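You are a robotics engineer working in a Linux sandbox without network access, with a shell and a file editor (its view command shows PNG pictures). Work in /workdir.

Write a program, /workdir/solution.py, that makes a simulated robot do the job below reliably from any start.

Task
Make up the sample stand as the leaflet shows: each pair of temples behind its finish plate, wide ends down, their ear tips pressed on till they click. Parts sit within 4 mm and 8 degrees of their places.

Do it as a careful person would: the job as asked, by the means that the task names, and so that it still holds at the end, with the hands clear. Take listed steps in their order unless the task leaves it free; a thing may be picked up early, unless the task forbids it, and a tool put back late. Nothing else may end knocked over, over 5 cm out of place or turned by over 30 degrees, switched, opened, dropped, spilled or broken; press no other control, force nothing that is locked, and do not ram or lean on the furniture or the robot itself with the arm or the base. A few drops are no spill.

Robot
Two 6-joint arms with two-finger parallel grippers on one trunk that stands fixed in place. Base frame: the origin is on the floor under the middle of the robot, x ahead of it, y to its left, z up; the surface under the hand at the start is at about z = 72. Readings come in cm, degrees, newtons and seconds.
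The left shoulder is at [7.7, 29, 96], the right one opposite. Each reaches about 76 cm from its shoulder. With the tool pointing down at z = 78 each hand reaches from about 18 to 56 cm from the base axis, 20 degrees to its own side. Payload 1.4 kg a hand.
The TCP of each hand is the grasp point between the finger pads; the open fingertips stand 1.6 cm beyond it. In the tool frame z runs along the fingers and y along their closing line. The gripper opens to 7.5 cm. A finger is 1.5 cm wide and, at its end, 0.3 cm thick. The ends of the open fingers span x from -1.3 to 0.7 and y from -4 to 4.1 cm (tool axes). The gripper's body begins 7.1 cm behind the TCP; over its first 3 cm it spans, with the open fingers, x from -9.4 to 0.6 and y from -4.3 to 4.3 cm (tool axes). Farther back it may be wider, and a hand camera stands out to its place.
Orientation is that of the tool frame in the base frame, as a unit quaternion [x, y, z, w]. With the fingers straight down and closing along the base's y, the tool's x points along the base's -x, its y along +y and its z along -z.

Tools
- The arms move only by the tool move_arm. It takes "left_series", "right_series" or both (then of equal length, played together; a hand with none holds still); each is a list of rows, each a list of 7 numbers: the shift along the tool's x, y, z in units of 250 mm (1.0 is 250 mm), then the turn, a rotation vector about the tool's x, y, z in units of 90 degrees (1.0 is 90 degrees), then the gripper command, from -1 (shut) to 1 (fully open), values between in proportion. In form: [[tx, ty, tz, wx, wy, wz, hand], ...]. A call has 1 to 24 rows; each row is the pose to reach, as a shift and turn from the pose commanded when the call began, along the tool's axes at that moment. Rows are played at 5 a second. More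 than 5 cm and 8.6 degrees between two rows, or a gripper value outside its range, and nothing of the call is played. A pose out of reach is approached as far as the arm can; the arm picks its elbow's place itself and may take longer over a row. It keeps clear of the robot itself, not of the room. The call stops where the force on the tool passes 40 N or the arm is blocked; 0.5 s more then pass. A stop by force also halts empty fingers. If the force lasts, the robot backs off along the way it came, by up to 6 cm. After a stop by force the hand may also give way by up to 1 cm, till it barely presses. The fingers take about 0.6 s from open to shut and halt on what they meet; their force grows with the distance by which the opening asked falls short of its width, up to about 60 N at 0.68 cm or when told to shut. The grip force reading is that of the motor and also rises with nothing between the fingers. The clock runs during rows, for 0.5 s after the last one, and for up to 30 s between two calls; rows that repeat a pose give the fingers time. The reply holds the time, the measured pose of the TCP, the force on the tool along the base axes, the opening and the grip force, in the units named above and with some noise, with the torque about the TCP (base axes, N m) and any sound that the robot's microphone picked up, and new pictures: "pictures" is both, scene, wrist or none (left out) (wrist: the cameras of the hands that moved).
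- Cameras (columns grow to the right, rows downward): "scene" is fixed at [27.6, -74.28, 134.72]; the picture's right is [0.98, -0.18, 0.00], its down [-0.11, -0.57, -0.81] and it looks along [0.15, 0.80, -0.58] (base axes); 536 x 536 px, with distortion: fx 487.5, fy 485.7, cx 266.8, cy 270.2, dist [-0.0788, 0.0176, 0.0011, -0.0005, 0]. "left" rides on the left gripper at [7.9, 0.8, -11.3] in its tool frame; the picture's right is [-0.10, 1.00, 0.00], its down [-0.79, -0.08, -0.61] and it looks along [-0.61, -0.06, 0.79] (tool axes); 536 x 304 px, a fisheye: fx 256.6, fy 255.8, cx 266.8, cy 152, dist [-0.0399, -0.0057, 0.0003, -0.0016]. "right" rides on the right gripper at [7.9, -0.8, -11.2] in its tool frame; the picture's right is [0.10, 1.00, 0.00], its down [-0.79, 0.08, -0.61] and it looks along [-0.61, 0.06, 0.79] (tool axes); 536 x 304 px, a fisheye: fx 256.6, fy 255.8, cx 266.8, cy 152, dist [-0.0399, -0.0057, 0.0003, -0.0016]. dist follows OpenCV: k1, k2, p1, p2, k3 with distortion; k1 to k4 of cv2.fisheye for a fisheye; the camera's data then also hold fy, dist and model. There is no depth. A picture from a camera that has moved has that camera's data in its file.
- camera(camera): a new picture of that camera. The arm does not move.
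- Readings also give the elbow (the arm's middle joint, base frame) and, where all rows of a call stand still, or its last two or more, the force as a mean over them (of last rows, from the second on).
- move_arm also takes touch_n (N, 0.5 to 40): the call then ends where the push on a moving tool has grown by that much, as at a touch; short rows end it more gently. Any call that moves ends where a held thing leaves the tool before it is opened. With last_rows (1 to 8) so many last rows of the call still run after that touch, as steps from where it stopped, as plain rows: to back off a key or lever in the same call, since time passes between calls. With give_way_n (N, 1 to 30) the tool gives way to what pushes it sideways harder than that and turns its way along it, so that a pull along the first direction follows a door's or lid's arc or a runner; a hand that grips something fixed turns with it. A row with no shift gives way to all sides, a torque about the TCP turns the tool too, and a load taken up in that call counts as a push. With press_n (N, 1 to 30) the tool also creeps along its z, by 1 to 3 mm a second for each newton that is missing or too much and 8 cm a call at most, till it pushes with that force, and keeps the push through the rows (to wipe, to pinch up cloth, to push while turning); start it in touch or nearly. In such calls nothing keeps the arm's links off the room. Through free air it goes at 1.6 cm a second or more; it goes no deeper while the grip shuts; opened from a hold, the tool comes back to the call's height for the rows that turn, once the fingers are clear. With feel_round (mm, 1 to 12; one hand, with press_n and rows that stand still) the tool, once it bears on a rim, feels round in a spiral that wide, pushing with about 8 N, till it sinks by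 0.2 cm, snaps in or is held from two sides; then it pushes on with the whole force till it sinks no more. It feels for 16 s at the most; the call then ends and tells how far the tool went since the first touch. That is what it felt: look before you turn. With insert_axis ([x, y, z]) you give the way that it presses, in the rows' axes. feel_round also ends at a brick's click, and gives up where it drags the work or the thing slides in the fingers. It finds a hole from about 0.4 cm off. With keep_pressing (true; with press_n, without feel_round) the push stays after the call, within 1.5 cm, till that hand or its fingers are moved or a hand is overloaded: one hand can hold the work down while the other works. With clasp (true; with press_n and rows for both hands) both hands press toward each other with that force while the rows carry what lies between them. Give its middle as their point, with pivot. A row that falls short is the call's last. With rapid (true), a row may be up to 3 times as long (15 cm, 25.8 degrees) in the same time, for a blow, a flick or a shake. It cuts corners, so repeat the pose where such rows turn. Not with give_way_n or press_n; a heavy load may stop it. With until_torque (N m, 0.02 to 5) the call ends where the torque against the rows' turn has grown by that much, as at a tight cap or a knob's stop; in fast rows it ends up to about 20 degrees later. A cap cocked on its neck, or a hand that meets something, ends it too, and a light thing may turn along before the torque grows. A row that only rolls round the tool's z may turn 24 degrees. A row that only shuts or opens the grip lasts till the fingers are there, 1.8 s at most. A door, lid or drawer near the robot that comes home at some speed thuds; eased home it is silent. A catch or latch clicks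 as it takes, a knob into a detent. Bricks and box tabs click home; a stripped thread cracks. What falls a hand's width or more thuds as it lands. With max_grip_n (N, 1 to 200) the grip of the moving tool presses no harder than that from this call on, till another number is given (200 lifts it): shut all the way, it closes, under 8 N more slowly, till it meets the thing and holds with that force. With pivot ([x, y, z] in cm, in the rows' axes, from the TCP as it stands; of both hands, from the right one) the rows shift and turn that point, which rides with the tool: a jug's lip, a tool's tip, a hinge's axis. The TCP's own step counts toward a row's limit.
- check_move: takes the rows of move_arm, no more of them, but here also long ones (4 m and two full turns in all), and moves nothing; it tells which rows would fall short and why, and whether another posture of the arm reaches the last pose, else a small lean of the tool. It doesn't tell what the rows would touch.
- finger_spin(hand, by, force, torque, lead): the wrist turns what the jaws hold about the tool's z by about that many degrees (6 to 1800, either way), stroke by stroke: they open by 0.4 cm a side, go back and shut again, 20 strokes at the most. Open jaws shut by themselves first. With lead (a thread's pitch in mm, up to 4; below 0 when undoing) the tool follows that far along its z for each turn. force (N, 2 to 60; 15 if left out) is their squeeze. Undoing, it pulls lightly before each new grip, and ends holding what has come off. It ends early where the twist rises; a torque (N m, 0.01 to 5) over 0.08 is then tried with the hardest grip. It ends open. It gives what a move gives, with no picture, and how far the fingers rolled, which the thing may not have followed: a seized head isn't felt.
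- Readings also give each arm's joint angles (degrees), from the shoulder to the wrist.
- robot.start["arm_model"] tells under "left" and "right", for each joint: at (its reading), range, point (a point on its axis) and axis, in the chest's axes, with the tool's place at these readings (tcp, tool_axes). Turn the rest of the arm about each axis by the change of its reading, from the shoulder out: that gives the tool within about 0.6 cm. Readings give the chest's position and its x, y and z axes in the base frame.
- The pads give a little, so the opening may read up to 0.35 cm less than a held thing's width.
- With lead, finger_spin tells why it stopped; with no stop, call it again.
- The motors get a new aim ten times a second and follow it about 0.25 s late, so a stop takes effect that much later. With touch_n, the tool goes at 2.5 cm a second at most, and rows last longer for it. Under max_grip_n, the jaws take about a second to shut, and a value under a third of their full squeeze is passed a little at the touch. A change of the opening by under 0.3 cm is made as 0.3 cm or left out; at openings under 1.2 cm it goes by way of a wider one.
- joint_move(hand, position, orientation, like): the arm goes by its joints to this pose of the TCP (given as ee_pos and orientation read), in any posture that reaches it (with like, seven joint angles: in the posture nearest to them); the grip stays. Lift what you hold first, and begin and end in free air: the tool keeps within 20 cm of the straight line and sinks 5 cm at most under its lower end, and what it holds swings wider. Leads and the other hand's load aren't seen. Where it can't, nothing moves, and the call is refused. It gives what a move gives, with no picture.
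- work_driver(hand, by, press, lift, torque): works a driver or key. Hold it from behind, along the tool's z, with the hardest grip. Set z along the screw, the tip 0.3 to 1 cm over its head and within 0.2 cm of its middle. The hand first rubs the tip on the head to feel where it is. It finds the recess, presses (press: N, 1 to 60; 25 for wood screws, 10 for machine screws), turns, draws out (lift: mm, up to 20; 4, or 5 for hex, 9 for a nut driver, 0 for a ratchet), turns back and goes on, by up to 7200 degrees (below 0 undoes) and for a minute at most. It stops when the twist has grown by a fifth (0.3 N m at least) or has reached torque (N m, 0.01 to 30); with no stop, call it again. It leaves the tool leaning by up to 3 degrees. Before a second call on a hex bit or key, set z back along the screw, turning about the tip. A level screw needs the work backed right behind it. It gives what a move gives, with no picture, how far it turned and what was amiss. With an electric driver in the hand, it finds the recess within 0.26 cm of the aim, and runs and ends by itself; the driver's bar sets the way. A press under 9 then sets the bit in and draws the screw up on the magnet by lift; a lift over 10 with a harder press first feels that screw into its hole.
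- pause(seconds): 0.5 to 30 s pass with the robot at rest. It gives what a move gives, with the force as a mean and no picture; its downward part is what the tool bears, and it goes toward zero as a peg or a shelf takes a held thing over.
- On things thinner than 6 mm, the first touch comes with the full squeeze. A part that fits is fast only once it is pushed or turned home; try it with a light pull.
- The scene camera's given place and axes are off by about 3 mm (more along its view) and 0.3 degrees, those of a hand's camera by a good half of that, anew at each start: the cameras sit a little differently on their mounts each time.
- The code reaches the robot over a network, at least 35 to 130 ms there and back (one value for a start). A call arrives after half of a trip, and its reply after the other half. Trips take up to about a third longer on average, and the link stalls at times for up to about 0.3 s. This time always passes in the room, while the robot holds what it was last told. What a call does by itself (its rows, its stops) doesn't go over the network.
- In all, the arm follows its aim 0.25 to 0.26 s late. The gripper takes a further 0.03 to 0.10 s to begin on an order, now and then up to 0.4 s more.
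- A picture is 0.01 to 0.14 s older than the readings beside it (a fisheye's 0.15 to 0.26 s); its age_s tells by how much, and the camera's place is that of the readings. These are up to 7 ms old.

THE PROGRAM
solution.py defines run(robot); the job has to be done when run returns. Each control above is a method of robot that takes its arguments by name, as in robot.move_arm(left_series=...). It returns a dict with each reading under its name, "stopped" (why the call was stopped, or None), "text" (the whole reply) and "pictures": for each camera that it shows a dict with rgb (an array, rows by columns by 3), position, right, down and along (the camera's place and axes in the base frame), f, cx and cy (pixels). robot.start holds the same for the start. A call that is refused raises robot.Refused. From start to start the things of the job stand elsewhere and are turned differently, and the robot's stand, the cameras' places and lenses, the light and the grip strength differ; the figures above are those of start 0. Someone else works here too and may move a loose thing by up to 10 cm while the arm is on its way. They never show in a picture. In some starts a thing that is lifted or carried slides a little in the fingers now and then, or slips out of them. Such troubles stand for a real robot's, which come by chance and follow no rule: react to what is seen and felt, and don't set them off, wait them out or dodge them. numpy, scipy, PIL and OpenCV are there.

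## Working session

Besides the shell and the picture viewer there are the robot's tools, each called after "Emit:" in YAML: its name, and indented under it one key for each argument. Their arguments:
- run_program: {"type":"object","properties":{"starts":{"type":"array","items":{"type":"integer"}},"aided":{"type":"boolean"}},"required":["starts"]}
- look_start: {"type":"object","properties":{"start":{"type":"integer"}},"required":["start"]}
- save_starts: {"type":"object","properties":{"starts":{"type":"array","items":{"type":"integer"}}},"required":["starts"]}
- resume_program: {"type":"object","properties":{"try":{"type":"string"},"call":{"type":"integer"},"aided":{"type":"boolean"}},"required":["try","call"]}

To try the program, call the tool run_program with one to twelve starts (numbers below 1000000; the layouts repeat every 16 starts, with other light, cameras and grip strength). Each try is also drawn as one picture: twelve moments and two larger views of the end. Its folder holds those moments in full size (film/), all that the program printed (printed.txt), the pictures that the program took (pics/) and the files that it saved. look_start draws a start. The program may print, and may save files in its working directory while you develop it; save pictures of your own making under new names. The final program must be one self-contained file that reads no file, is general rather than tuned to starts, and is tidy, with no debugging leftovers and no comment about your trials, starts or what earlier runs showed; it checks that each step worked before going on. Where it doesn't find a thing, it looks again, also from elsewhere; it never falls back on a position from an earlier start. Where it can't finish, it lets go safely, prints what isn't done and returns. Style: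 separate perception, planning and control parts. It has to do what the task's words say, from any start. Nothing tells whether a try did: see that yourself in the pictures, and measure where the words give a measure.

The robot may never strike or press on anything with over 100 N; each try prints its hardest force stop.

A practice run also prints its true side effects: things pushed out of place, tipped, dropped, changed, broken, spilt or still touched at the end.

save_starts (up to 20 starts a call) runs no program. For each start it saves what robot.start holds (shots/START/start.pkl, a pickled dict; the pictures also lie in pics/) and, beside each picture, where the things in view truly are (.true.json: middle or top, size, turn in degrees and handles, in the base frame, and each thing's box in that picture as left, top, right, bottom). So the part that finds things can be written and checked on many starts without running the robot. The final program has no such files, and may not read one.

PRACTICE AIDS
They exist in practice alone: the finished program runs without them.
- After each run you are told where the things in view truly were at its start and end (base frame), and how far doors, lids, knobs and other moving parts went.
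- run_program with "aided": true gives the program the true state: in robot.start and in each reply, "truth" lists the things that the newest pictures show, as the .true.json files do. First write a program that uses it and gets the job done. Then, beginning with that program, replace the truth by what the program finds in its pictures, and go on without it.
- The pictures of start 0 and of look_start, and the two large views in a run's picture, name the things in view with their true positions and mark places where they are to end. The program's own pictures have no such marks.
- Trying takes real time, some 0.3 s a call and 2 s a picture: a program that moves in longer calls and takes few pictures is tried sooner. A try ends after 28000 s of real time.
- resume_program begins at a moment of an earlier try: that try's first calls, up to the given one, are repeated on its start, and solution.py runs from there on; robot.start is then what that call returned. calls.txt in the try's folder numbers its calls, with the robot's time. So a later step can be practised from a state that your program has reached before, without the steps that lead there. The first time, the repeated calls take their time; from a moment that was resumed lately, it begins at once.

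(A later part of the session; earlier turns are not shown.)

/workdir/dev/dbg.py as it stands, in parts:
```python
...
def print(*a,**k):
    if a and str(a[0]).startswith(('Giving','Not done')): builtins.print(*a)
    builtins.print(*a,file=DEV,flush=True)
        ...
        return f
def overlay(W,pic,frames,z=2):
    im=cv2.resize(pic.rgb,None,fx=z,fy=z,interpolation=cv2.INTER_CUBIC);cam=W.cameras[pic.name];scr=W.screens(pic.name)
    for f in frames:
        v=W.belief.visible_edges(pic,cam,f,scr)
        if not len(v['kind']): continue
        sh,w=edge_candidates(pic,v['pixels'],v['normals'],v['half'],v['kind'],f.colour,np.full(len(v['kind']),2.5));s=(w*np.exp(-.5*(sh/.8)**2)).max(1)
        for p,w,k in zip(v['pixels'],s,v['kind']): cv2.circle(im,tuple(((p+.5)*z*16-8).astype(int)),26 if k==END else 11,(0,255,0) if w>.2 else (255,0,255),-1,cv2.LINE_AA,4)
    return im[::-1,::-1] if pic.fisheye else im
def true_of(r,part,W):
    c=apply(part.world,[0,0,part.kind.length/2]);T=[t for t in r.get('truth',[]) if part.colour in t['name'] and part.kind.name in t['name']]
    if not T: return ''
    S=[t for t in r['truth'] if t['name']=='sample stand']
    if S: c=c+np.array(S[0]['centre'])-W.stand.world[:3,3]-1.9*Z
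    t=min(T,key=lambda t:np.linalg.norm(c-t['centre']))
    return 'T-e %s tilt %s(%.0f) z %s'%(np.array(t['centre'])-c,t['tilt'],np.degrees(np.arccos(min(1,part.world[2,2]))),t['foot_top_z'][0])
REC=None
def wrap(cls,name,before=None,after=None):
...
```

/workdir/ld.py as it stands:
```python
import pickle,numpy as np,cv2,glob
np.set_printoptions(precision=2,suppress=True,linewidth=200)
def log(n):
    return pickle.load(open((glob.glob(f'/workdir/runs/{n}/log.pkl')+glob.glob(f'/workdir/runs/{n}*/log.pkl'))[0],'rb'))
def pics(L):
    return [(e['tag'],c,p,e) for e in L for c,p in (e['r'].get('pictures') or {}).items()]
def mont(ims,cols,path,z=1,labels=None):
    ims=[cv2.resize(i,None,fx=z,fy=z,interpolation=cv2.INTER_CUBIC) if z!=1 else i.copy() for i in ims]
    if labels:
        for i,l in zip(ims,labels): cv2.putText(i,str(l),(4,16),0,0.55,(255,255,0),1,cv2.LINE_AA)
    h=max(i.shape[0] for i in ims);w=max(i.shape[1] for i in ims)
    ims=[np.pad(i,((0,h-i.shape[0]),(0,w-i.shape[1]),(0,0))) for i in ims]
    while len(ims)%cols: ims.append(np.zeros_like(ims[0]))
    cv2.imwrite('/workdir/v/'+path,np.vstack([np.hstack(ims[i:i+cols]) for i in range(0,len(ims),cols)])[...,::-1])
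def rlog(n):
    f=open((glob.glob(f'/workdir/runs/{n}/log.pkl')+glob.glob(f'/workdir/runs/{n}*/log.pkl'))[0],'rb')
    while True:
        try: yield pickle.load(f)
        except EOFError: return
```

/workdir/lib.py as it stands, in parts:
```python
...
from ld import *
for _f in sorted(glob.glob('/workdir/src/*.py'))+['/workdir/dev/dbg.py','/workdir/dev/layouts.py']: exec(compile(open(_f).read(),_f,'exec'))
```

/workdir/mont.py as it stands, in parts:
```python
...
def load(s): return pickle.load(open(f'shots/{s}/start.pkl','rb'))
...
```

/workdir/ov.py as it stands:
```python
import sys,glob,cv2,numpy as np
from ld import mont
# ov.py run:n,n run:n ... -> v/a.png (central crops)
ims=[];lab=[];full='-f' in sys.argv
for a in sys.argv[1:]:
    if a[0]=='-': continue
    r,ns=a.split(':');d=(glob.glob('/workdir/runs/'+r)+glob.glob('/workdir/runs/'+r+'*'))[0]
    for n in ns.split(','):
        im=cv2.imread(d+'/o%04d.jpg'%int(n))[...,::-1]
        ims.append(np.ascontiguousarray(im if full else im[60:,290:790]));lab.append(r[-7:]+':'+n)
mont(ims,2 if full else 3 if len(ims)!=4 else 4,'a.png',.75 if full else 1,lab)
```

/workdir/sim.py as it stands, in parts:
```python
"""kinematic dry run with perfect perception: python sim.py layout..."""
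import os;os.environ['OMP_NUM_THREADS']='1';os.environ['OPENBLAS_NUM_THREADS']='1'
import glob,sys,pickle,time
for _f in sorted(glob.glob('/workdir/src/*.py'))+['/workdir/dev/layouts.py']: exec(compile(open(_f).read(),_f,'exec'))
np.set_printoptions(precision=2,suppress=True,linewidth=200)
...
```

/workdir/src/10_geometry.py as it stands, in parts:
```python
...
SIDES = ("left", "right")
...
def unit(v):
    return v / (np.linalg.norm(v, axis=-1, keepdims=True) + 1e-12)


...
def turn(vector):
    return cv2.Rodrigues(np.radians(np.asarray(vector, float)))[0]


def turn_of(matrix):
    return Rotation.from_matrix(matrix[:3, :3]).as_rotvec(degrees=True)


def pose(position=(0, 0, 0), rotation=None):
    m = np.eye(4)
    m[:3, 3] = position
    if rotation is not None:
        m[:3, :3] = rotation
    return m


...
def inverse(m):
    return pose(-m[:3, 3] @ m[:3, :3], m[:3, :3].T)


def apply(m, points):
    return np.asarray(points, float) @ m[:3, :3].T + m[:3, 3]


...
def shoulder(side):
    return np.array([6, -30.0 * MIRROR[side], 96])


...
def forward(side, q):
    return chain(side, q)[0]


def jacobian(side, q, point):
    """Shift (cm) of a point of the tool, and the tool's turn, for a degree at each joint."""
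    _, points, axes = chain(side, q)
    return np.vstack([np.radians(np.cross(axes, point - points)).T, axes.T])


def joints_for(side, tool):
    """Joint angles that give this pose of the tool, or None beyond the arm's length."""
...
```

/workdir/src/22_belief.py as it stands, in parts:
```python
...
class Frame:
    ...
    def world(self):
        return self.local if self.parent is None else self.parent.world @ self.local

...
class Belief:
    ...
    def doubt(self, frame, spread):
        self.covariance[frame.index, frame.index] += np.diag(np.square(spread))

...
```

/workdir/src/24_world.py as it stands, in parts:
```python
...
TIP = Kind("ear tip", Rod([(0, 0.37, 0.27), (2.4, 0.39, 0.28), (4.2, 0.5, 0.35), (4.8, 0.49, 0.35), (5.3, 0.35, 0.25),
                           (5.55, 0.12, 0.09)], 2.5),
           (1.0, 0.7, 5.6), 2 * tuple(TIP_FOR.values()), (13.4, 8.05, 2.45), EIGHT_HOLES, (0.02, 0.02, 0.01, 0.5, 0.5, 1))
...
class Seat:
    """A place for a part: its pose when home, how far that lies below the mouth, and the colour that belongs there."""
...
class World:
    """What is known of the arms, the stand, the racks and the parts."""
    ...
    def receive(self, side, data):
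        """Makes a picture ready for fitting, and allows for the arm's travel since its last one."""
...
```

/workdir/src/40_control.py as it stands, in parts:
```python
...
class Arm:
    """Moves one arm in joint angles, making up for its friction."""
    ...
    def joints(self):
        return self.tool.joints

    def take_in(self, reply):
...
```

```bash
cd /workdir; cat > cl.py <<'E'
"""print control calls: python cl.py run a b"""
import sys,glob
from ld import *
for _f in ('10_geometry',): exec(open('/workdir/src/%s.py'%_f).read())
def exact(side,r):
    read=pose(r[side+'_ee_pos'],Rotation.from_quat(r[side+'_orientation']).as_matrix());q=np.delete(r[side+'_joint angles'],2)
    T=forward(side,q);gap=np.r_[read[:3,3]-T[:3,3],turn_of(read@inverse(T))];w=np.array([60]*3+[12]*3)
    return q+np.linalg.lstsq(np.vstack([w[:,None]*jacobian(side,q,T[:3,3]),20*np.eye(6)]),np.r_[w*gap,np.zeros(6)],rcond=None)[0]
def calls(name):
    n=-1;cmd={};q={}
    for e in rlog(name):
        if e['call']=='event': continue
        n+=1;r=e['r']
        if e['call']=='camera': yield n,e['kw']['camera'],None,None,None,r;continue
        for h in SIDES:
            new=exact(h,r)
            if e['call']=='joint_move' and e['kw']['hand']==h: cmd[h]=pose(e['kw']['position'],Rotation.from_quat(e['kw']['orientation']).as_matrix())
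            if h+'_series' in e['kw']:
                Ts=[cmd[h]@pose(np.array(x[:3])*25,turn(np.array(x[3:6])*90)) for x in e['kw'][h+'_series']];cmd[h]=Ts[-1]
                A=[joints_for(h,T) for T in Ts]
                if r['stopped']: cmd[h]=forward(h,new)
                if all(a is not None for a in A): yield n,h,q[h],np.array(A),new,r
            q[h]=new
if __name__=='__main__':
    a,b=map(int,sys.argv[2:4])
    for n,h,q0,A,q1,r in calls(sys.argv[1]):
        if a<=n<=b:
            if A is None: print(n,h[0],'pic');continue
            want=A[-1]+[0,.18,.18,0,0,0]-q0
            print(n,h[0],'%2d'%len(A),'want',want,'got',q1-q0,'miss',q1-q0-want, q1.round() if len(A)>6 else '')
E
python cl.py 020_start0 316 375 | cut -c1-170
```

```text
316 l  3 want [ 0.   -0.    0.   -0.    0.    0.46] got [ 0.08  0.12 -0.21  0.09  0.1   0.59] miss [ 0.08  0.12 -0.21  0.09  0.1   0.13] 
317 l  3 want [ 0.   -0.    0.   -0.    0.1  -0.26] got [ 0.01 -0.    0.    0.    0.09 -0.19] miss [ 0.01 -0.    0.    0.   -0.02  0.07] 
318 l  3 want [ 0.   -0.    0.   -0.    0.07  0.  ] got [ 0.03 -0.    0.01  0.    0.09 -0.02] miss [ 0.03 -0.    0.01  0.    0.02 -0.02] 
319 l  3 want [ 0.   -0.    0.   -0.    0.06  0.  ] got [-0.01  0.   -0.   -0.   -0.   -0.  ] miss [-0.01  0.   -0.   -0.   -0.06 -0.  ] 
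320 r pic
321 l pic
322 l  3 want [ 0.18  0.15 -0.55  0.28 -0.    0.03] got [ 0.11 -0.03  0.   -0.13 -0.    0.04] miss [-0.06 -0.18  0.55 -0.41 -0.    0.  ] 
323 l  3 want [ 0.   -0.    0.   -0.   -0.11  0.22] got [-0.03  0.04 -0.03 -0.01  0.01  0.18] miss [-0.03  0.04 -0.03 -0.01  0.12 -0.04] 
324 l  3 want [ 0.08 -0.    0.   -0.    0.    0.  ] got [ 0.06 -0.    0.    0.01 -0.02 -0.09] miss [-0.02 -0.    0.    0.01 -0.02 -0.09] 
325 l  3 want [ 0.   -0.    0.   -0.    0.    0.17] got [-0.05 -0.03  0.07 -0.06  0.01  0.09] miss [-0.05 -0.03  0.07 -0.06  0.01 -0.08] 
326 l  3 want [ 0.   -0.    0.   -0.   -0.19  0.  ] got [-0.07 -0.14  0.28 -0.1  -0.03 -0.01] miss [-0.07 -0.14  0.28 -0.1   0.17 -0.01] 
327 l  3 want [ 0.09 -0.    0.   -0.    0.    0.37] got [ 0.11  0.12 -0.3   0.19  0.03  0.09] miss [ 0.01  0.12 -0.3   0.19  0.03 -0.28] 
328 l  3 want [ 0.   -0.    0.   -0.    0.    0.16] got [-0.07 -0.04  0.09 -0.1   0.02  0.01] miss [-0.07 -0.04  0.09 -0.1   0.02 -0.16] 
329 l  3 want [ 0.1 -0.   0.  -0.   0.   0. ] got [ 0.1   0.01 -0.08  0.11 -0.01 -0.11] miss [-0.    0.01 -0.08  0.11 -0.01 -0.11] 
330 r pic
331 l pic
332 l  3 want [ 0.    0.31 -0.62  0.36 -0.06  0.29] got [-0.07 -0.08  0.09  0.09 -0.01  0.31] miss [-0.08 -0.39  0.7  -0.28  0.05  0.02] 
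333 l  3 want [ 0.   -0.    0.   -0.22 -0.28  0.  ] got [-0.    0.1  -0.17 -0.08 -0.08 -0.12] miss [-0.    0.1  -0.17  0.14  0.2  -0.12] 
334 l  3 want [ 0.   -0.    0.   -0.   -0.26  0.  ] got [-0.06 -0.11  0.28 -0.11 -0.02  0.02] miss [-0.06 -0.11  0.28 -0.11  0.25  0.02] 
335 l  3 want [ 0.14 -0.    0.   -0.2   0.    0.  ] got [ 0.08  0.09 -0.22 -0.03  0.1  -0.1 ] miss [-0.06  0.09 -0.22  0.16  0.1  -0.1 ] 
336 l  3 want [ 0.1 -0.   0.  -0.   0.   0. ] got [ 0.09  0.    0.22 -0.26  0.21 -0.1 ] miss [-0.02  0.    0.22 -0.26  0.21 -0.1 ] 
337 l  3 want [ 0.08 -0.    0.   -0.    0.    0.1 ] got [ 0.01 -0.    0.   -0.   -0.03 -0.01] miss [-0.07 -0.    0.   -0.   -0.03 -0.11] 
338 l  3 want [ 0.   -0.    0.   -0.   -0.22  0.  ] got [-0.09 -0.05  0.36 -0.31  0.11 -0.09] miss [-0.09 -0.05  0.36 -0.31  0.33 -0.09] 
339 l  6 want [ 0.   -0.   -0.52 -0.   -1.44 -2.21] got [-0.05 -0.08 -0.46 -0.08 -1.29 -2.42] miss [-0.05 -0.08  0.06 -0.08  0.16 -0.2 ] 
340 r pic
341 l pic
342 l  6 want [-0.12  0.66 -0.39  0.25  0.01  1.44] got [-0.14  0.19 -0.16 -0.06 -0.01  1.31] miss [-0.02 -0.48  0.23 -0.31 -0.02 -0.14] 
343 l  3 want [ 0.    0.73  0.   -0.    0.    0.45] got [-0.03  0.03  0.11 -0.19  0.09  0.4 ] miss [-0.03 -0.7   0.11 -0.19  0.09 -0.05] 
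344 r pic
345 l pic
346 l  7 want [ 0.02 -1.08 -7.08  8.21  0.   -0.01] got [ 0.02 -1.2  -5.96  7.53  0.02 -0.07] miss [ 0.   -0.13  1.11 -0.68  0.02 -0.06] [ 47.  64.  40.  30. 130.  32.]
348 r  7 want [ 0.   -2.36 -5.34  7.71 -0.05  0.03] got [ 0.01 -2.11 -5.74  8.18 -0.02  0.09] miss [ 0.01  0.24 -0.4   0.47  0.03  0.06] [ -5.  40.  74.  57.  48. -79.]
350 l  5 want [ 0.12 -0.13  4.91 -5.4   0.17 -1.42] got [ 0.13  0.48  4.35 -4.84  0.03 -1.1 ] miss [ 0.01  0.61 -0.56  0.57 -0.15  0.32] 
351 l pic
352 r  5 want [ 0.16  2.7   5.32 -7.32 -0.32 -0.01] got [ 0.13  2.86  5.56 -7.31 -0.02  0.01] miss [-0.03  0.16  0.24  0.01  0.3   0.02] 
353 r pic
354 l pic
355 l  5 want [ 0.09 -0.23  2.25 -2.76  0.15 -0.38] got [ 0.03  0.19  2.5  -2.9   0.08 -0.17] miss [-0.06  0.41  0.25 -0.15 -0.07  0.22] 
356 l  3 want [ 0.   -0.   -0.36 -0.    0.    0.  ] got [-0.02 -0.08 -1.32  0.07 -0.07 -0.01] miss [-0.02 -0.08 -0.96  0.07 -0.07 -0.01] 
357 l  6 want [ 0.   -0.    0.9  -0.   -0.19 -0.46] got [ 0.02 -0.02  0.7   0.01 -0.63 -0.58] miss [ 0.02 -0.02 -0.19  0.01 -0.44 -0.13] 
358 l  6 want [ 0.    0.   -0.   -0.    0.13 -0.84] got [ 0.   -0.01 -0.    0.01  0.1  -0.63] miss [ 0.   -0.01 -0.    0.01 -0.02  0.21] 
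359 l  3 want [ 0.    0.    0.   -0.    0.   -0.25] got [-0.02  0.02 -0.07  0.02  0.   -0.09] miss [-0.02  0.02 -0.07  0.02  0.    0.17] 
360 l  3 want [ 0.   -0.    0.   -0.   -0.11 -0.33] got [ 0.01 -0.01 -0.3   0.3  -0.39 -0.42] miss [ 0.01 -0.01 -0.3   0.3  -0.28 -0.09] 
361 l  6 want [-0.14 -0.    0.4  -0.    0.44  1.53] got [-0.07 -0.02  1.09 -0.29  0.81  1.4 ] miss [ 0.07 -0.02  0.69 -0.29  0.37 -0.13] 
362 l  3 want [ 0.   -0.   -0.41 -0.    0.    0.46] got [-0.01  0.1  -0.5   0.1  -0.03  0.81] miss [-0.01  0.1  -0.1   0.1  -0.03  0.35] 
363 l  3 want [ 0.   -0.    0.   -0.    0.   -0.26] got [ 0.03  0.01  0.01  0.01  0.01 -0.1 ] miss [0.03 0.01 0.01 0.01 0.01 0.15] 
364 r pic
365 l pic
366 l  6 want [-0.11  0.47 -0.3   0.22 -0.03  0.74] got [-0.09  0.11 -0.58  0.21  0.    0.6 ] miss [ 0.02 -0.36 -0.29 -0.01  0.03 -0.15] 
367 l  4 want [ 0.    0.89  0.   -0.    0.    0.21] got [ 0.02  0.39  0.16 -0.43  0.19  0.3 ] miss [ 0.02 -0.5   0.16 -0.43  0.19  0.08] 
368 r pic
369 l pic
370 l  7 want [ 0.01 -1.37 -6.49  7.94 -0.    0.06] got [-0.01 -0.73 -6.47  7.9  -0.01 -0.11] miss [-0.02  0.64  0.02 -0.04 -0.01 -0.17] [ 47.  65.  39.  31. 130.  32.]
372 r  7 want [ 0.02 -2.54 -5.05  7.61 -0.05 -0.  ] got [ 0.   -2.33 -5.31  7.99  0.01  0.  ] miss [-0.02  0.21 -0.27  0.38  0.07  0.01] [ -5.  41.  74.  58.  48. -79.]
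374 l  4 want [ 0.14 -0.94  4.79 -5.38  0.02 -1.49] got [ 0.13 -0.66  5.83 -5.99  0.02 -1.48] miss [-0.01  0.28  1.05 -0.61 -0.    0.01] 
375 l pic
```

```bash
cd /workdir; python - <<'E'
from cl import *
for n,h,q0,A,q1,r in calls('020_start0'):
    if 322<=n<=338 and h=='left':
        if A is None:
            p=r['pictures']['left'];print(n,'pic',np.array(p['position']));continue
        raw=np.delete(r['left_joint angles'],2)
        print(n,raw,q1-raw,r['left_ee_pos'],(forward(h,raw)[:3,3]-r['left_ee_pos'])*10,'aim-q',A[-1]-q1,'F',r['left_wrist_force'])
    if n>340: break
E
```

```text
322 [ 47.2  65.3  45.6  23.8 130.9  33. ] [ 0.02  0.05 -0.01 -0.04 -0.02  0.02] [55.96, -10.63, 86.07] [-0.01  0.39  0.54] aim-q [ 0.06 -0.   -0.73  0.41  0.   -0.  ] F [5.2, -3.8, 0.7]
323 [ 47.2  65.4  45.6  23.8 130.9  33.2] [-0.02 -0.01 -0.04 -0.05 -0.01  0.  ] [55.99, -10.61, 86.06] [-0.42  0.16 -0.44] aim-q [ 0.03 -0.22 -0.15  0.01 -0.12  0.04] F [5.4, -5.6, 0.4]
324 [ 47.2  65.4  45.6  23.8 130.9  33.1] [ 0.04 -0.01 -0.04 -0.04 -0.03  0.01] [55.94, -10.66, 86.06] [ 0.08  0.74 -0.44] aim-q [ 0.02 -0.18 -0.18 -0.01  0.02  0.09] F [6.1, -8.0, 1.1]
325 [ 47.2  65.3  45.6  23.7 130.9  33.2] [-0.01  0.06  0.03  0.   -0.01 -0.  ] [55.97, -10.61, 86.05] [ 0.11 -0.19  0.96] aim-q [ 0.05 -0.15 -0.25  0.06 -0.01  0.08] F [4.6, -5.0, 0.3]
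326 [ 47.1  65.2  45.9  23.6 130.9  33.2] [ 0.02  0.02  0.01  0.   -0.04 -0.01] [55.99, -10.52, 86.05] [0.2  0.23 0.28] aim-q [ 0.07 -0.04 -0.46  0.1  -0.17  0.01] F [-5.9, 6.3, -1.0]
327 [ 47.2  65.3  45.6  23.8 130.9  33.3] [ 0.03  0.04  0.01 -0.01 -0.01 -0.01] [55.94, -10.64, 86.07] [0.2  0.26 0.54] aim-q [-0.01 -0.3   0.12 -0.19 -0.03  0.28] F [1.9, -2.6, -0.9]
328 [ 47.2  65.3  45.7  23.7 130.9  33.3] [-0.04  0.   -0.   -0.01  0.01 -0.01] [55.99, -10.57, 86.08] [-0.33 -0.4  -0.  ] aim-q [ 0.07 -0.14 -0.27  0.1  -0.02  0.16] F [3.4, -5.0, 0.3]
329 [ 47.3  65.3  45.6  23.8 130.9  33.2] [-0.04  0.02  0.02  0.01  0.   -0.01] [55.91, -10.64, 86.09] [-0.21 -0.54  0.34] aim-q [ 0.   -0.19 -0.1  -0.11  0.01  0.11] F [4.5, -6.6, 0.6]
331 pic [ 42.21 -10.77  85.38]
332 [ 47.2  65.2  45.7  23.9 130.9  33.5] [-0.01  0.03  0.01 -0.01 -0.01 -0.  ] [55.94, -10.58, 86.1] [-0.13 -0.13  0.43] aim-q [ 0.08  0.21 -0.88  0.28 -0.05 -0.02] F [-4.9, 6.9, -0.5]
333 [ 47.2  65.3  45.5  23.8 130.8  33.4] [-0.02  0.04  0.03  0.01  0.02 -0.02] [55.97, -10.63, 86.11] [ 0.05 -0.44  0.69] aim-q [ 0.   -0.28 -0.01 -0.14 -0.2   0.12] F [8.3, -9.5, 1.2]
334 [ 47.1  65.2  45.8  23.7 130.8  33.4] [0.02 0.03 0.01 0.01 0.   0.  ] [55.98, -10.56, 86.07] [0.24 0.18 0.41] aim-q [ 0.06 -0.07 -0.46  0.11 -0.25 -0.02] F [-5.6, 6.0, -1.3]
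335 [ 47.2  65.3  45.6  23.7 130.9  33.3] [ 0.    0.02 -0.01 -0.03 -0.   -0.  ] [55.99, -10.65, 86.13] [-0.09  0.13  0.16] aim-q [ 0.06 -0.27  0.04 -0.16 -0.1   0.1 ] F [7.8, -9.1, 1.4]
336 [ 47.3  65.3  45.8  23.4 131.1  33.2] [-0.01  0.02  0.01  0.01  0.    0.  ] [55.95, -10.67, 86.07] [-0.06 -0.11  0.33] aim-q [ 0.02 -0.18 -0.4   0.26 -0.21  0.1 ] F [5.6, -6.3, 0.3]
337 [ 47.3  65.3  45.8  23.4 131.1  33.2] [ 0.    0.02  0.01  0.   -0.02 -0.01] [55.94, -10.68, 86.07] [ 0.04 -0.01  0.33] aim-q [ 0.07 -0.18 -0.18  0.    0.03  0.11] F [6.0, -7.6, 0.6]
338 [ 47.2  65.3  46.2  23.1 131.2  33.1] [ 0.01 -0.03 -0.03 -0.01 -0.01  0.  ] [56.0, -10.55, 85.97] [-0.12  0.29 -0.53] aim-q [ 0.09 -0.13 -0.54  0.31 -0.33  0.09] F [1.4, -2.3, -0.9]
```

```bash
cd /workdir; awk '$1>=288 && $1<=372 || /PLACE black/ && !c++' runs/020_start0/dev.txt | grep -v '^\[[0-9]* .*\(PICK\|plac\|insp\|loca\)' | cut -c1-150 | head -30; python ov.py 020_start0:330,331,344,345
```

```text
  290 l sta 0.43/200 tem 0.84/43 | mv [-1.3  0.3 -1.7] 0.71/24 0.93/32 0.64/33 T-e [ 0.01 -0.01 -0.  ] tilt 2(1) z 73.2
  292 l sta 0.43/218 tem 0.84/52 | mv [-0.8  0.2  0.2] 0.76/27 0.91/33 0.56/33 T-e [ 0.08 -0.06 -0.  ] tilt 2(1) z 73.2
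  295 l sta 0.41/238 tem 0.64/114 | mv [ 0.5  0.1 -0.9] 0.75/33 T-e [ 0.13 -0.09 -0.  ] tilt 2(1) z 73.2
  302 l sta 0.41/236 tem 0.71/94 | mv [-0.1  0.4  0.3] 0.71/33 T-e [ 0.17 -0.12 -0.  ] tilt 2(1) z 73.2
  305 l sta 0.42/178 tem 0.90/26 | mv [-0.  -0.2  0.8] 0.63/36 T-e [ 0.07 -0.14 -0.01] tilt 2(1) z 77.6
[305 353s] PLACE black temple stand [12.4  2.6  2. ] black
  308 l sta 0.89/6 pla 0.59/20 | mv [ 0.1  1.2 -4.6] 0.79/36 T-e [-0.04 -0.01  0.26] tilt 1(1) z 77.9
  310 r sta 0.46/493 tem 0.46/62 ear 0.84/55 pla 0.50/52 | mv [ 0.8 -4.3  1.6] 0.36/32 T-e [-0.08 -0.27 -0.05] tilt 1(1) z 77.9
  311 l pla 0.61/14 | mv [ 0.8 -0.7  3. ] 0.76/36 T-e [-0.2  -0.23 -0.37] tilt 1(1) z 77.9
  320 r sta 0.45/495 tem 0.44/62 ear 0.83/56 pla 0.51/51 | mv [-0.4  0.1 -0.1] 0.38/32 T-e [-0.08 -0.11 -0.38] tilt 1(1) z 75.7
  321 l sta 0.87/70 pla 0.58/31 | mv [ 0.6  1.6 -0.3] 0.71/36 T-e [-0.18 -0.26 -0.33] tilt 1(0) z 75.7
  330 r sta 0.47/495 tem 0.46/63 ear 0.83/56 pla 0.51/51 | mv [-0. -0.  0.] 0.39/32 T-e [-0.09 -0.23 -0.43] tilt 1(1) z 75.7
  331 l sta 0.87/70 pla 0.60/29 | mv [ 0.2  0.5 -0.4] 0.81/36 T-e [-0.15 -0.24 -0.38] tilt 1(1) z 75.7
  340 r sta 0.48/495 tem 0.47/63 ear 0.83/55 pla 0.54/51 | mv [ 0.  -0.1 -0. ] 0.38/32 T-e [-0.17 -0.39 -0.4 ] tilt 1(0) z 75.8
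  341 l sta 0.85/67 pla 0.55/40 | mv [-0.6 -0.6  0.4] 0.78/36 T-e [-0.13 -0.3  -0.34] tilt 1(0) z 75.8
  344 r sta 0.48/496 tem 0.47/63 ear 0.83/56 pla 0.56/50 | mv [0. 0. 0.] 0.44/32 T-e [-0.09 -0.46 -0.34] tilt 1(1) z 75.8
  345 l sta 0.85/67 pla 0.59/28 | mv [-0.6 -1.   0.5] 0.80/36 T-e [-0.07 -0.31 -0.4 ] tilt 1(1) z 75.8
  351 l sta 0.88/19 pla 0.57/21 | mv [ 0.7  1.  -0.9] 0.82/36 T-e [-0.08 -0.25 -0.4 ] tilt 1(1) z 76.9
  353 r sta 0.48/514 tem 0.28/48 ear 0.82/56 pla 0.54/55 | mv [ 0.3 -0.7 -0.1] 0.43/32 T-e [-0.11 -0.23 -0.13] tilt 1(1) z 76.9
  354 l sta 0.91/19 pla 0.59/21 | mv [-0.1  0.1  0.2] 0.84/36 T-e [-0.11 -0.24 -0.13] tilt 1(1) z 76.9
  364 r sta 0.50/514 tem 0.24/47 ear 0.84/57 pla 0.53/55 | mv [ 0.1 -0.1 -0.3] 0.39/33 T-e [-0.14 -0.3  -0.14] tilt 1(0) z 75.9
  365 l sta 0.84/66 pla 0.57/33 | mv [-0.5 -0.2  0.8] 0.81/36 T-e [-0.12 -0.28 -0.18] tilt 1(0) z 75.9
  368 r sta 0.49/515 tem 0.25/47 ear 0.84/57 pla 0.54/55 | mv [0.1 0.  0. ] 0.46/32 T-e [-0.12 -0.39 -0.04] tilt 1(1) z 75.8
  369 l sta 0.84/68 pla 0.61/27 | mv [-0.2 -0.9  0.6] 0.80/36 T-e [-0.07 -0.31 -0.1 ] tilt 1(1) z 75.8
```

View /workdir/v/a.png

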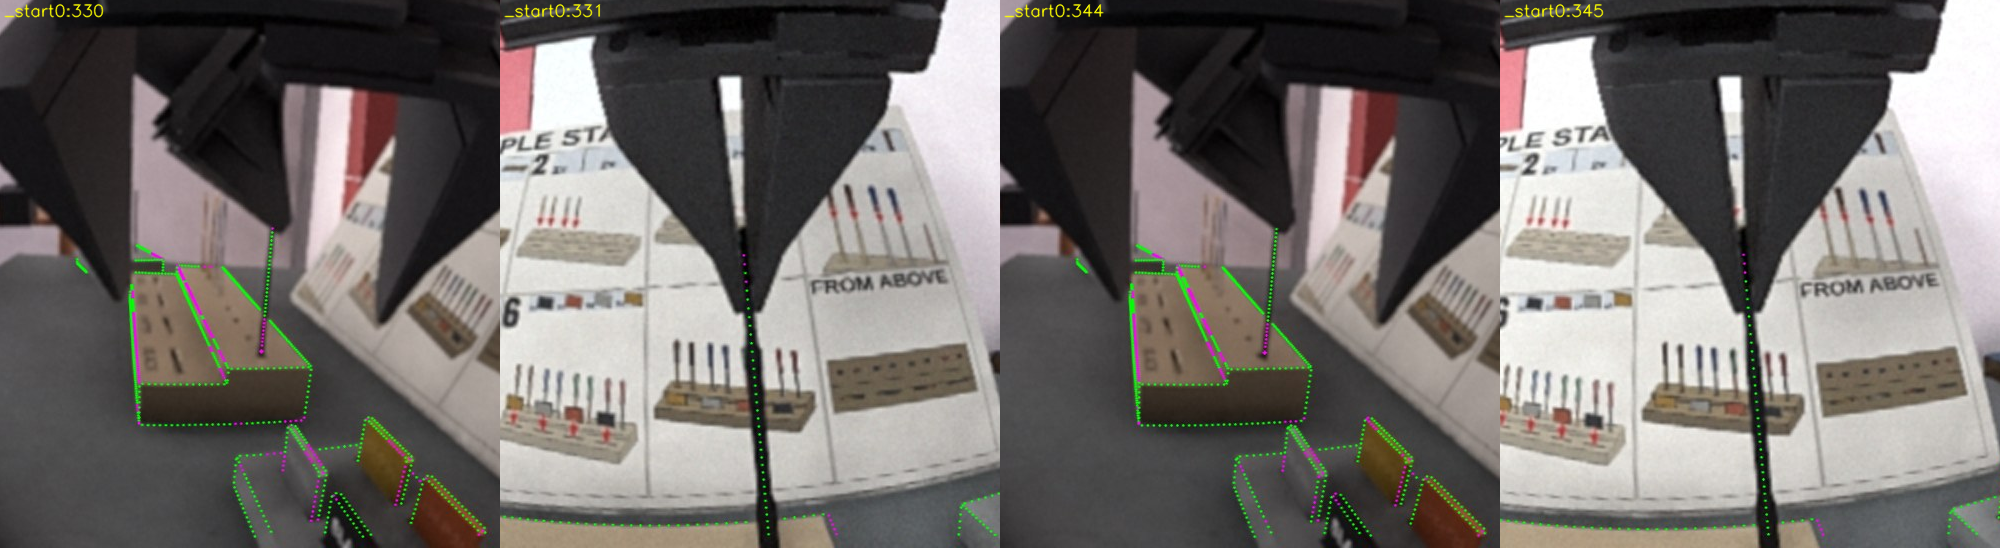

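```bash
cd /workdir; cat > off.py <<'E'
"""offline replay of the filter events of a run"""
import os;os.environ['OMP_NUM_THREADS']='1';os.environ['OPENBLAS_NUM_THREADS']='1'
import glob,sys,pickle,time
from ld import *
for _f in sorted(glob.glob('/workdir/src/*.py'))+['/workdir/dev/layouts.py']: exec(compile(open(_f).read(),_f,'exec'))
_s=open('/workdir/dev/dbg.py').read();exec(_s[_s.index('def overlay'):_s.index('REC=None')])
def replay(name,upto=10**9,on_move=None):
    """yields (n,W,pic,subjects,support,reply,T0) after each track"""
    W=World();F=W.belief.frames;pic=None;last=None;n=-1;arms={}
    class R: pass
    def dec(x):
        if x[0]=='F': return F[x[1]]
        if x[0]=='S':
            for s in W.seats:
                if s.frame is F[x[2]] and np.allclose(s.local[:2,3],x[3][:2]): return s
            return Seat(TIP,F[x[2]],x[3],x[4],x[5])
        return {'P':lambda:pic,'W':lambda:W,'B':lambda:W.belief,'L':lambda:[dec(y) for y in x[1]],'V':lambda:x[1]}[x[0]]()
    for e in rlog(name):
        if e['call']!='event':
            n+=1;last=e['r']
            if n>upto: return
            if n==0: R.start=last;arms={h:Arm(R,W,h) for h in SIDES}
            for h in SIDES:
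                if h+'_series' in e['kw'] or e['kw'].get('hand')==h:
                    arms[h].take_in(last)
                    if on_move: on_move(n,h,W,e)
            continue
        for f,k in zip(W.fixtures,e['known']): f.known=k
        a=[dec(x) for x in e['a']]
        if e['name']=='receive': pic=W.receive(a[1],last['pictures'][a[1]]);continue
        fn=getattr(globals()[e['cls']],e['name']) if e['cls'] else globals()[e['name']]
        T0=W.tools[pic.name].world if pic else None
        try: r=fn(*a,**e['k'])
        except Trouble as t: r=t
        if e['name']=='track': yield n,W,pic,(a[2] if len(a)>2 else []),r,last,T0
def err(r,part,W):
    c=apply(part.world,[0,0,part.kind.length/2]);T=[t for t in r.get('truth',[]) if part.colour in t['name'] and part.kind.name in t['name']]
    if not T: return None
    S=[t for t in r['truth'] if t['name']=='sample stand']
    if S: c=c+np.array(S[0]['centre'])-W.stand.world[:3,3]-1.9*Z
    t=min(T,key=lambda t:np.linalg.norm(c-t['centre']))
    return np.array(t['centre'])-c
E
cat > t9.py <<'E'
from off import *
name=sys.argv[1];out=[];hist={h:[] for h in SIDES}
def mv(n,h,W,e): hist[h].append(W.tools[h].joints.copy())
_r=World.receive
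def rec(W,side,data):
    W.belief.doubt(W.tools[side],[.25]*6);return _r(W,side,data)
World.receive=rec
for n,W,pic,sub,sup,r,T0 in replay(name,on_move=mv):
    t=W.tools[pic.name]
    if not isinstance(sup,Trouble): out.append(dict(n=n,side=pic.name,k=len(hist[pic.name]),q=t.joints.copy(),off=t.offsets.copy(),T=t.world,T0=T0,cnt=sum(s.count for f,s in sup.items() if f in W.fixtures),load=bool(sub) and sub[0].parent is t))
pickle.dump((out,hist),open('/tmp/bl_%s.pkl'%name,'wb'))
E
time (python t9.py 020_start2 & python t9.py 020_start22; python t9.py 020_start0; wait)
cat > t10.py <<'E'
from off import *
for name in sys.argv[1:]:
    out,hist=pickle.load(open('/tmp/bl_%s.pkl'%name,'rb'));o=[x for x in out if x['side']=='left'];H=np.array(hist['left'])
    def play(b):
        s=np.zeros(6);S=[s]
        for d in np.diff(H,axis=0): s=np.clip(s-d,-b,b);S.append(s)
        return np.array(S)
    pairs=[(a,b) for a,b in zip(o,o[1:]) if np.abs(a['q']-b['q']).max()<4 and min(a['cnt'],b['cnt'])>150]
    print(name,len(pairs),'sd of offset change',np.std([b['off']-a['off'] for a,b in pairs],0))
    Y=np.array([np.r_[(b['T']-b['T0'])[:3,3]*10,turn_of(b['T']@inverse(b['T0']))*3] for a,b in pairs])
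    J=np.array([jacobian('left',b['q'],forward('left',b['q'])[:3,3])*np.array([[10,10,10,3,3,3]]).T for a,b in pairs])
    print(' rms',np.sqrt((Y**2).mean(0)))
    for w in (.03,.06,.1,.15,.2,.3,.45):
        S=play(w);D=np.array([S[b['k']-1]-S[a['k']-1] for a,b in pairs]);A=(J*D[:,None]).reshape(-1,6)
        c=np.linalg.lstsq(A,Y.ravel(),rcond=None)[0];print(' w',w,'coef*w',c*w,'res',np.sqrt(((Y.ravel()-A@c).reshape(-1,6)**2).mean(0)))
E
python t10.py 020_start2 020_start22 020_start0
```

```text
020_start2 44 sd of offset change [0.11 0.05 0.09 0.1  0.06 0.04]
 rms [0.31 0.74 0.27 0.12 0.18 0.27]
 w 0.03 coef*w [-0.    0.    0.01  0.01  0.01 -0.01] res [0.31 0.74 0.27 0.1  0.19 0.27]
 w 0.06 coef*w [ 0.01 -0.    0.01  0.    0.01 -0.01] res [0.3  0.73 0.26 0.1  0.19 0.27]
 w 0.1 coef*w [ 0.02  0.    0.01  0.    0.01 -0.01] res [0.31 0.73 0.26 0.11 0.19 0.27]
 w 0.15 coef*w [ 0.01  0.    0.01  0.01  0.01 -0.01] res [0.31 0.74 0.26 0.11 0.19 0.28]
 w 0.2 coef*w [-0.01  0.01  0.01  0.01 -0.   -0.01] res [0.31 0.74 0.27 0.11 0.18 0.28]
 w 0.3 coef*w [-0.01  0.01  0.02  0.02 -0.01 -0.02] res [0.31 0.73 0.27 0.11 0.18 0.28]
 w 0.45 coef*w [-0.03  0.01  0.02  0.02 -0.01 -0.02] res [0.3  0.73 0.27 0.11 0.18 0.28]
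020_start22 24 sd of offset change [0.08 0.09 0.19 0.21 0.05 0.05]
 rms [0.63 0.83 0.6  0.29 0.6  0.33]
 w 0.03 coef*w [ 0.07  0.01  0.02 -0.02 -0.03  0.  ] res [0.6  0.53 0.59 0.3  0.59 0.22]
 w 0.06 coef*w [ 0.08  0.    0.01 -0.03 -0.    0.  ] res [0.62 0.5  0.59 0.3  0.59 0.22]
 w 0.1 coef*w [ 0.1   0.    0.01 -0.03  0.01  0.  ] res [0.58 0.47 0.59 0.3  0.59 0.2 ]
 w 0.15 coef*w [ 0.16  0.    0.01 -0.03  0.02 -0.  ] res [0.58 0.51 0.59 0.3  0.59 0.21]
 w 0.2 coef*w [ 0.18 -0.    0.01 -0.03  0.   -0.01] res [0.57 0.59 0.59 0.3  0.59 0.24]
 w 0.3 coef*w [ 0.24  0.    0.03 -0.01 -0.03 -0.01] res [0.56 0.62 0.59 0.3  0.59 0.25]
 w 0.45 coef*w [ 0.35  0.    0.03 -0.02 -0.05 -0.01] res [0.56 0.61 0.58 0.3  0.58 0.25]
020_start0 45 sd of offset change [0.07 0.06 0.09 0.1  0.08 0.07]
 rms [0.25 0.52 0.33 0.16 0.2  0.22]
 w 0.03 coef*w [ 0.02  0.01  0.01 -0.   -0.    0.  ] res [0.25 0.48 0.31 0.16 0.2  0.21]
 w 0.06 coef*w [ 0.04  0.01  0.02  0.   -0.    0.  ] res [0.25 0.46 0.31 0.16 0.2  0.21]
 w 0.1 coef*w [ 0.05  0.02  0.02  0.01 -0.01  0.  ] res [0.25 0.47 0.31 0.16 0.2  0.21]
 w 0.15 coef*w [ 0.03  0.01  0.02  0.01 -0.01  0.  ] res [0.25 0.5  0.31 0.16 0.2  0.22]
 w 0.2 coef*w [ 0.02  0.01  0.02  0.01 -0.    0.  ] res [0.26 0.51 0.31 0.16 0.2  0.22]
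 w 0.3 coef*w [ 0.    0.01  0.02  0.01 -0.01  0.  ] res [0.26 0.51 0.32 0.16 0.2  0.22]
 w 0.45 coef*w [-0.    0.01  0.02  0.02 -0.02 -0.  ] res [0.26 0.51 0.32 0.16 0.2  0.22]
real	0m56.929s
user	1m36.858s
sys	0m1.007s
```

```bash
cd /workdir; cat > t11.py <<'E'
from cl import *
name=sys.argv[1];out,hist=pickle.load(open('/tmp/bl_%s.pkl'%name,'rb'));o={x['n']:x for x in out};a,b=map(int,sys.argv[2:4]);line=''
for n,h,q0,A,q1,r in calls(name):
    if h!='left' or not a<=n<=b: continue
    if A is None:
        if n in o:
            x=o[n];rad=unit((x['T'][:3,3]-shoulder('left'))*[1,1,0]);d=(x['T']-x['T0'])[:3,3]*10
            print(n,line,' => J1 %.2f'%(-d@np.cross(Z,rad)/10/np.linalg.norm((x['T'][:3,3]-shoulder('left'))[:2])*57.3),'rad %.1f z %.1f'%(d@rad,d[2]))
        line=''
    else: line+=' %+.2f(%+.1f)'%((q1-q0)[0],(A[:,0]-q0[0])[np.abs(A[:,0]-q0[0]).argmax()])
E
python t11.py 020_start2 40 330 | cut -c1-200
```

```text
42  +0.01(+1.4) +0.01(+1.4)  => J1 0.25 rad 0.1 z 0.4
45  -0.01(-0.0) -0.04(-0.0)  => J1 0.02 rad -0.4 z 0.5
48  +36.09(+35.8)  => J1 -0.18 rad 0.5 z -4.1
51   => J1 -0.06 rad -0.2 z 0.0
55  +0.31(+0.5) +0.07(-0.0)  => J1 -0.40 rad -0.1 z -0.0
60  +0.68(+2.6) +0.12(-0.0) -0.02(-0.0)  => J1 0.20 rad 0.0 z -0.0
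68  -0.28(-0.7) +0.11(-0.0) +0.08(-0.0) -0.03(-0.0) -0.03(-0.0) -0.01(-0.0)  => J1 -0.06 rad -0.1 z -0.3
71  +0.00(+0.0)  => J1 -0.04 rad -0.1 z 0.0
75  +0.00(+0.0) -0.03(-0.0)  => J1 0.11 rad 0.4 z 0.3
78  -0.58(-0.8)  => J1 -0.01 rad 0.2 z 0.4
84  -0.13(+0.0) +0.23(+0.6)  => J1 -0.12 rad -0.4 z -0.5
87   => J1 0.06 rad -0.2 z -0.1
94  -0.20(-0.8) -0.08(-1.0) +0.06(+0.0) +0.05(+0.0) -0.02(+0.0)  => J1 0.01 rad 0.0 z -0.1
104  -0.01(+0.0) -0.01(+0.0) +0.01(+0.0) -0.01(+0.0) +0.02(+0.0) -0.00(+0.0) -0.04(+0.0) +0.08(+0.0)  => J1 -0.04 rad -0.3 z 0.2
112  -0.12(-1.0) +0.06(+0.0) -0.06(+0.0) +0.00(+0.0) -0.06(+0.0) +0.05(+0.0)  => J1 0.06 rad 0.2 z -0.2
122  -0.02(-0.0) +0.08(+0.0) -0.01(+0.0) +0.11(+0.0) -0.01(+0.0) +0.01(+0.0) -0.08(+0.0) +0.00(+0.0)  => J1 -0.07 rad -0.1 z 0.1
128  -0.01(+0.0) -0.02(+0.0) -0.00(+0.0) -0.00(+0.0)  => J1 0.05 rad -0.2 z -0.3
133  -0.04(+0.0) -0.02(-0.0) +0.06(+0.0)  => J1 0.04 rad 0.3 z 0.2
137  -0.07(-0.0) +0.10(+0.0)  => J1 -0.06 rad 0.1 z 0.2
140  +0.43(+0.8)  => J1 0.02 rad 0.1 z -0.1
143  +0.00(-0.0) -0.01(-0.0)  => J1 0.01 rad 0.5 z 0.5
146  -0.02(-0.0) -22.60(-22.8)  => J1 0.09 rad -1.6 z 2.2
148  -0.27(-0.5)  => J1 0.24 rad 0.4 z 0.1
151  +0.07(-0.0) -0.30(-0.6)  => J1 0.01 rad 0.8 z -0.4
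154  +0.03(-0.0) +0.07(-0.0)  => J1 -0.13 rad 0.0 z -0.0
157  +0.02(+0.0) +0.10(-0.0)  => J1 -0.05 rad -0.6 z 0.1
159  +19.90(+20.2)  => J1 0.11 rad 0.1 z -2.2
162   => J1 -0.00 rad 0.2 z -0.1
169  -0.77(-1.2) -0.01(-1.1) +0.13(-0.0) -0.05(-0.0) -0.03(-0.0)  => J1 -0.22 rad 0.2 z -0.1
174  +0.67(+2.0) -0.28(-1.4) -0.03(+0.0)  => J1 0.02 rad 0.1 z -0.2
179  -0.06(-0.0) +0.01(-0.0) -0.02(-0.0)  => J1 0.04 rad 0.1 z 0.2
183  -0.02(-0.0) -0.11(-0.0)  => J1 0.13 rad 0.2 z 0.4
186  +0.18(+0.4)  => J1 -0.10 rad -0.2 z -0.2
189  -0.01(-0.0) -0.09(-0.0)  => J1 0.11 rad -0.3 z -0.3
192  -0.05(-0.0) -23.05(-23.5)  => J1 -0.00 rad -0.0 z 2.7
194  +0.03(-0.0)  => J1 -0.02 rad 0.2 z -0.0
196  -0.21(-0.1)  => J1 0.11 rad 0.2 z -0.3
201  +0.06(+0.1) +0.05(-0.0) +0.08(-0.0) -0.00(-0.0)  => J1 -0.09 rad 0.1 z -0.1
204  -0.01(-0.0) -0.02(-0.0)  => J1 -0.01 rad -0.2 z 0.1
206  +17.96(+18.1)  => J1 0.10 rad 0.3 z -2.0
209   => J1 -0.03 rad 0.1 z -0.1
220  -0.21(-0.7) -0.01(-0.0) +0.15(-0.0) +0.07(-0.0) -0.04(-0.0) -0.03(-0.0) +0.01(-0.0) -0.01(-0.0) -0.03(-0.0)  => J1 -0.18 rad 0.1 z 0.7
225  -0.13(-0.0) +0.01(-0.0) +0.04(-0.0)  => J1 0.04 rad -0.2 z -0.4
231  +0.15(+0.0) +0.02(-0.0) -0.06(-0.0) +0.01(-0.0)  => J1 -0.07 rad 0.0 z 0.1
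240  +0.01(-0.0) +0.08(-0.0) +0.03(-0.0) -0.02(-0.0) -0.08(-0.0) -0.02(+0.0) -0.03(-0.0)  => J1 0.05 rad -0.1 z -0.1
244  -0.03(-0.0) -0.06(+0.0)  => J1 0.06 rad -0.1 z 0.5
247  +0.27(+0.6)  => J1 -0.17 rad 0.4 z -0.2
250  -0.06(-0.0) +0.07(-0.0)  => J1 -0.02 rad -0.4 z -0.8
253  -0.05(-0.1) -23.55(-23.5)  => J1 0.18 rad -0.7 z 2.5
255  +0.41(+0.7)  => J1 0.11 rad -0.0 z -0.1
258  +0.00(-0.0) -0.07(-0.5)  => J1 -0.02 rad 0.5 z -0.1
259   => J1 -0.01 rad -0.1 z -0.0
262  -0.02(+0.0) -0.09(-0.0)  => J1 0.14 rad -0.3 z 0.0
264  +20.91(+21.0)  => J1 0.01 rad 0.4 z -2.0
267   => J1 -0.01 rad 0.1 z 0.1
271  +0.10(-0.0) +0.00(-0.0)  => J1 -0.06 rad -0.2 z 0.1
281  -0.03(-0.0) +0.05(-0.0) -0.01(-0.0) +0.05(+0.0) -0.08(-0.0) +0.05(-0.0) +0.04(-0.0) -0.05(-0.0)  => J1 -0.05 rad 0.1 z -0.2
285  -0.04(-0.0) +0.01(-0.0)  => J1 -0.05 rad -0.2 z -0.2
295  +0.20(+0.0) +0.03(-0.0) -0.12(-0.0) -0.09(-0.0) +0.13(-0.0) -0.03(-0.0) +0.00(-0.0) -0.00(+0.0)  => J1 -0.14 rad -0.1 z -0.3
299  -0.05(+0.0) -0.07(+0.0)  => J1 0.12 rad -0.1 z 0.4
302  +0.09(+0.5)  => J1 -0.04 rad 0.1 z -0.1
305  -0.07(-0.0) -0.09(-0.0)  => J1 0.11 rad -0.3 z -0.4
308  -0.00(-0.0) -18.61(-19.0)  => J1 0.19 rad -0.2 z -0.2
310  +0.03(+0.4)  => J1 -0.05 rad 0.1 z 0.2
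319  +0.07(-0.0) +0.09(-0.0) +0.10(-0.0) -0.17(-0.0) +0.12(-0.0) +0.04(-0.0) -0.00(-0.0) -0.25(-0.5)  => J1 -0.03 rad 0.1 z 0.1
321  +0.07(-0.0)  => J1 -0.07 rad 0.0 z 0.1
324  +0.01(+0.0) +0.02(-0.0)  => J1 -0.02 rad -0.2 z -0.1
327  +46.46(+46.4)  => J1 -0.09 rad -0.1 z -3.7
330   => J1 -0.04 rad -0.3 z -0.1
```

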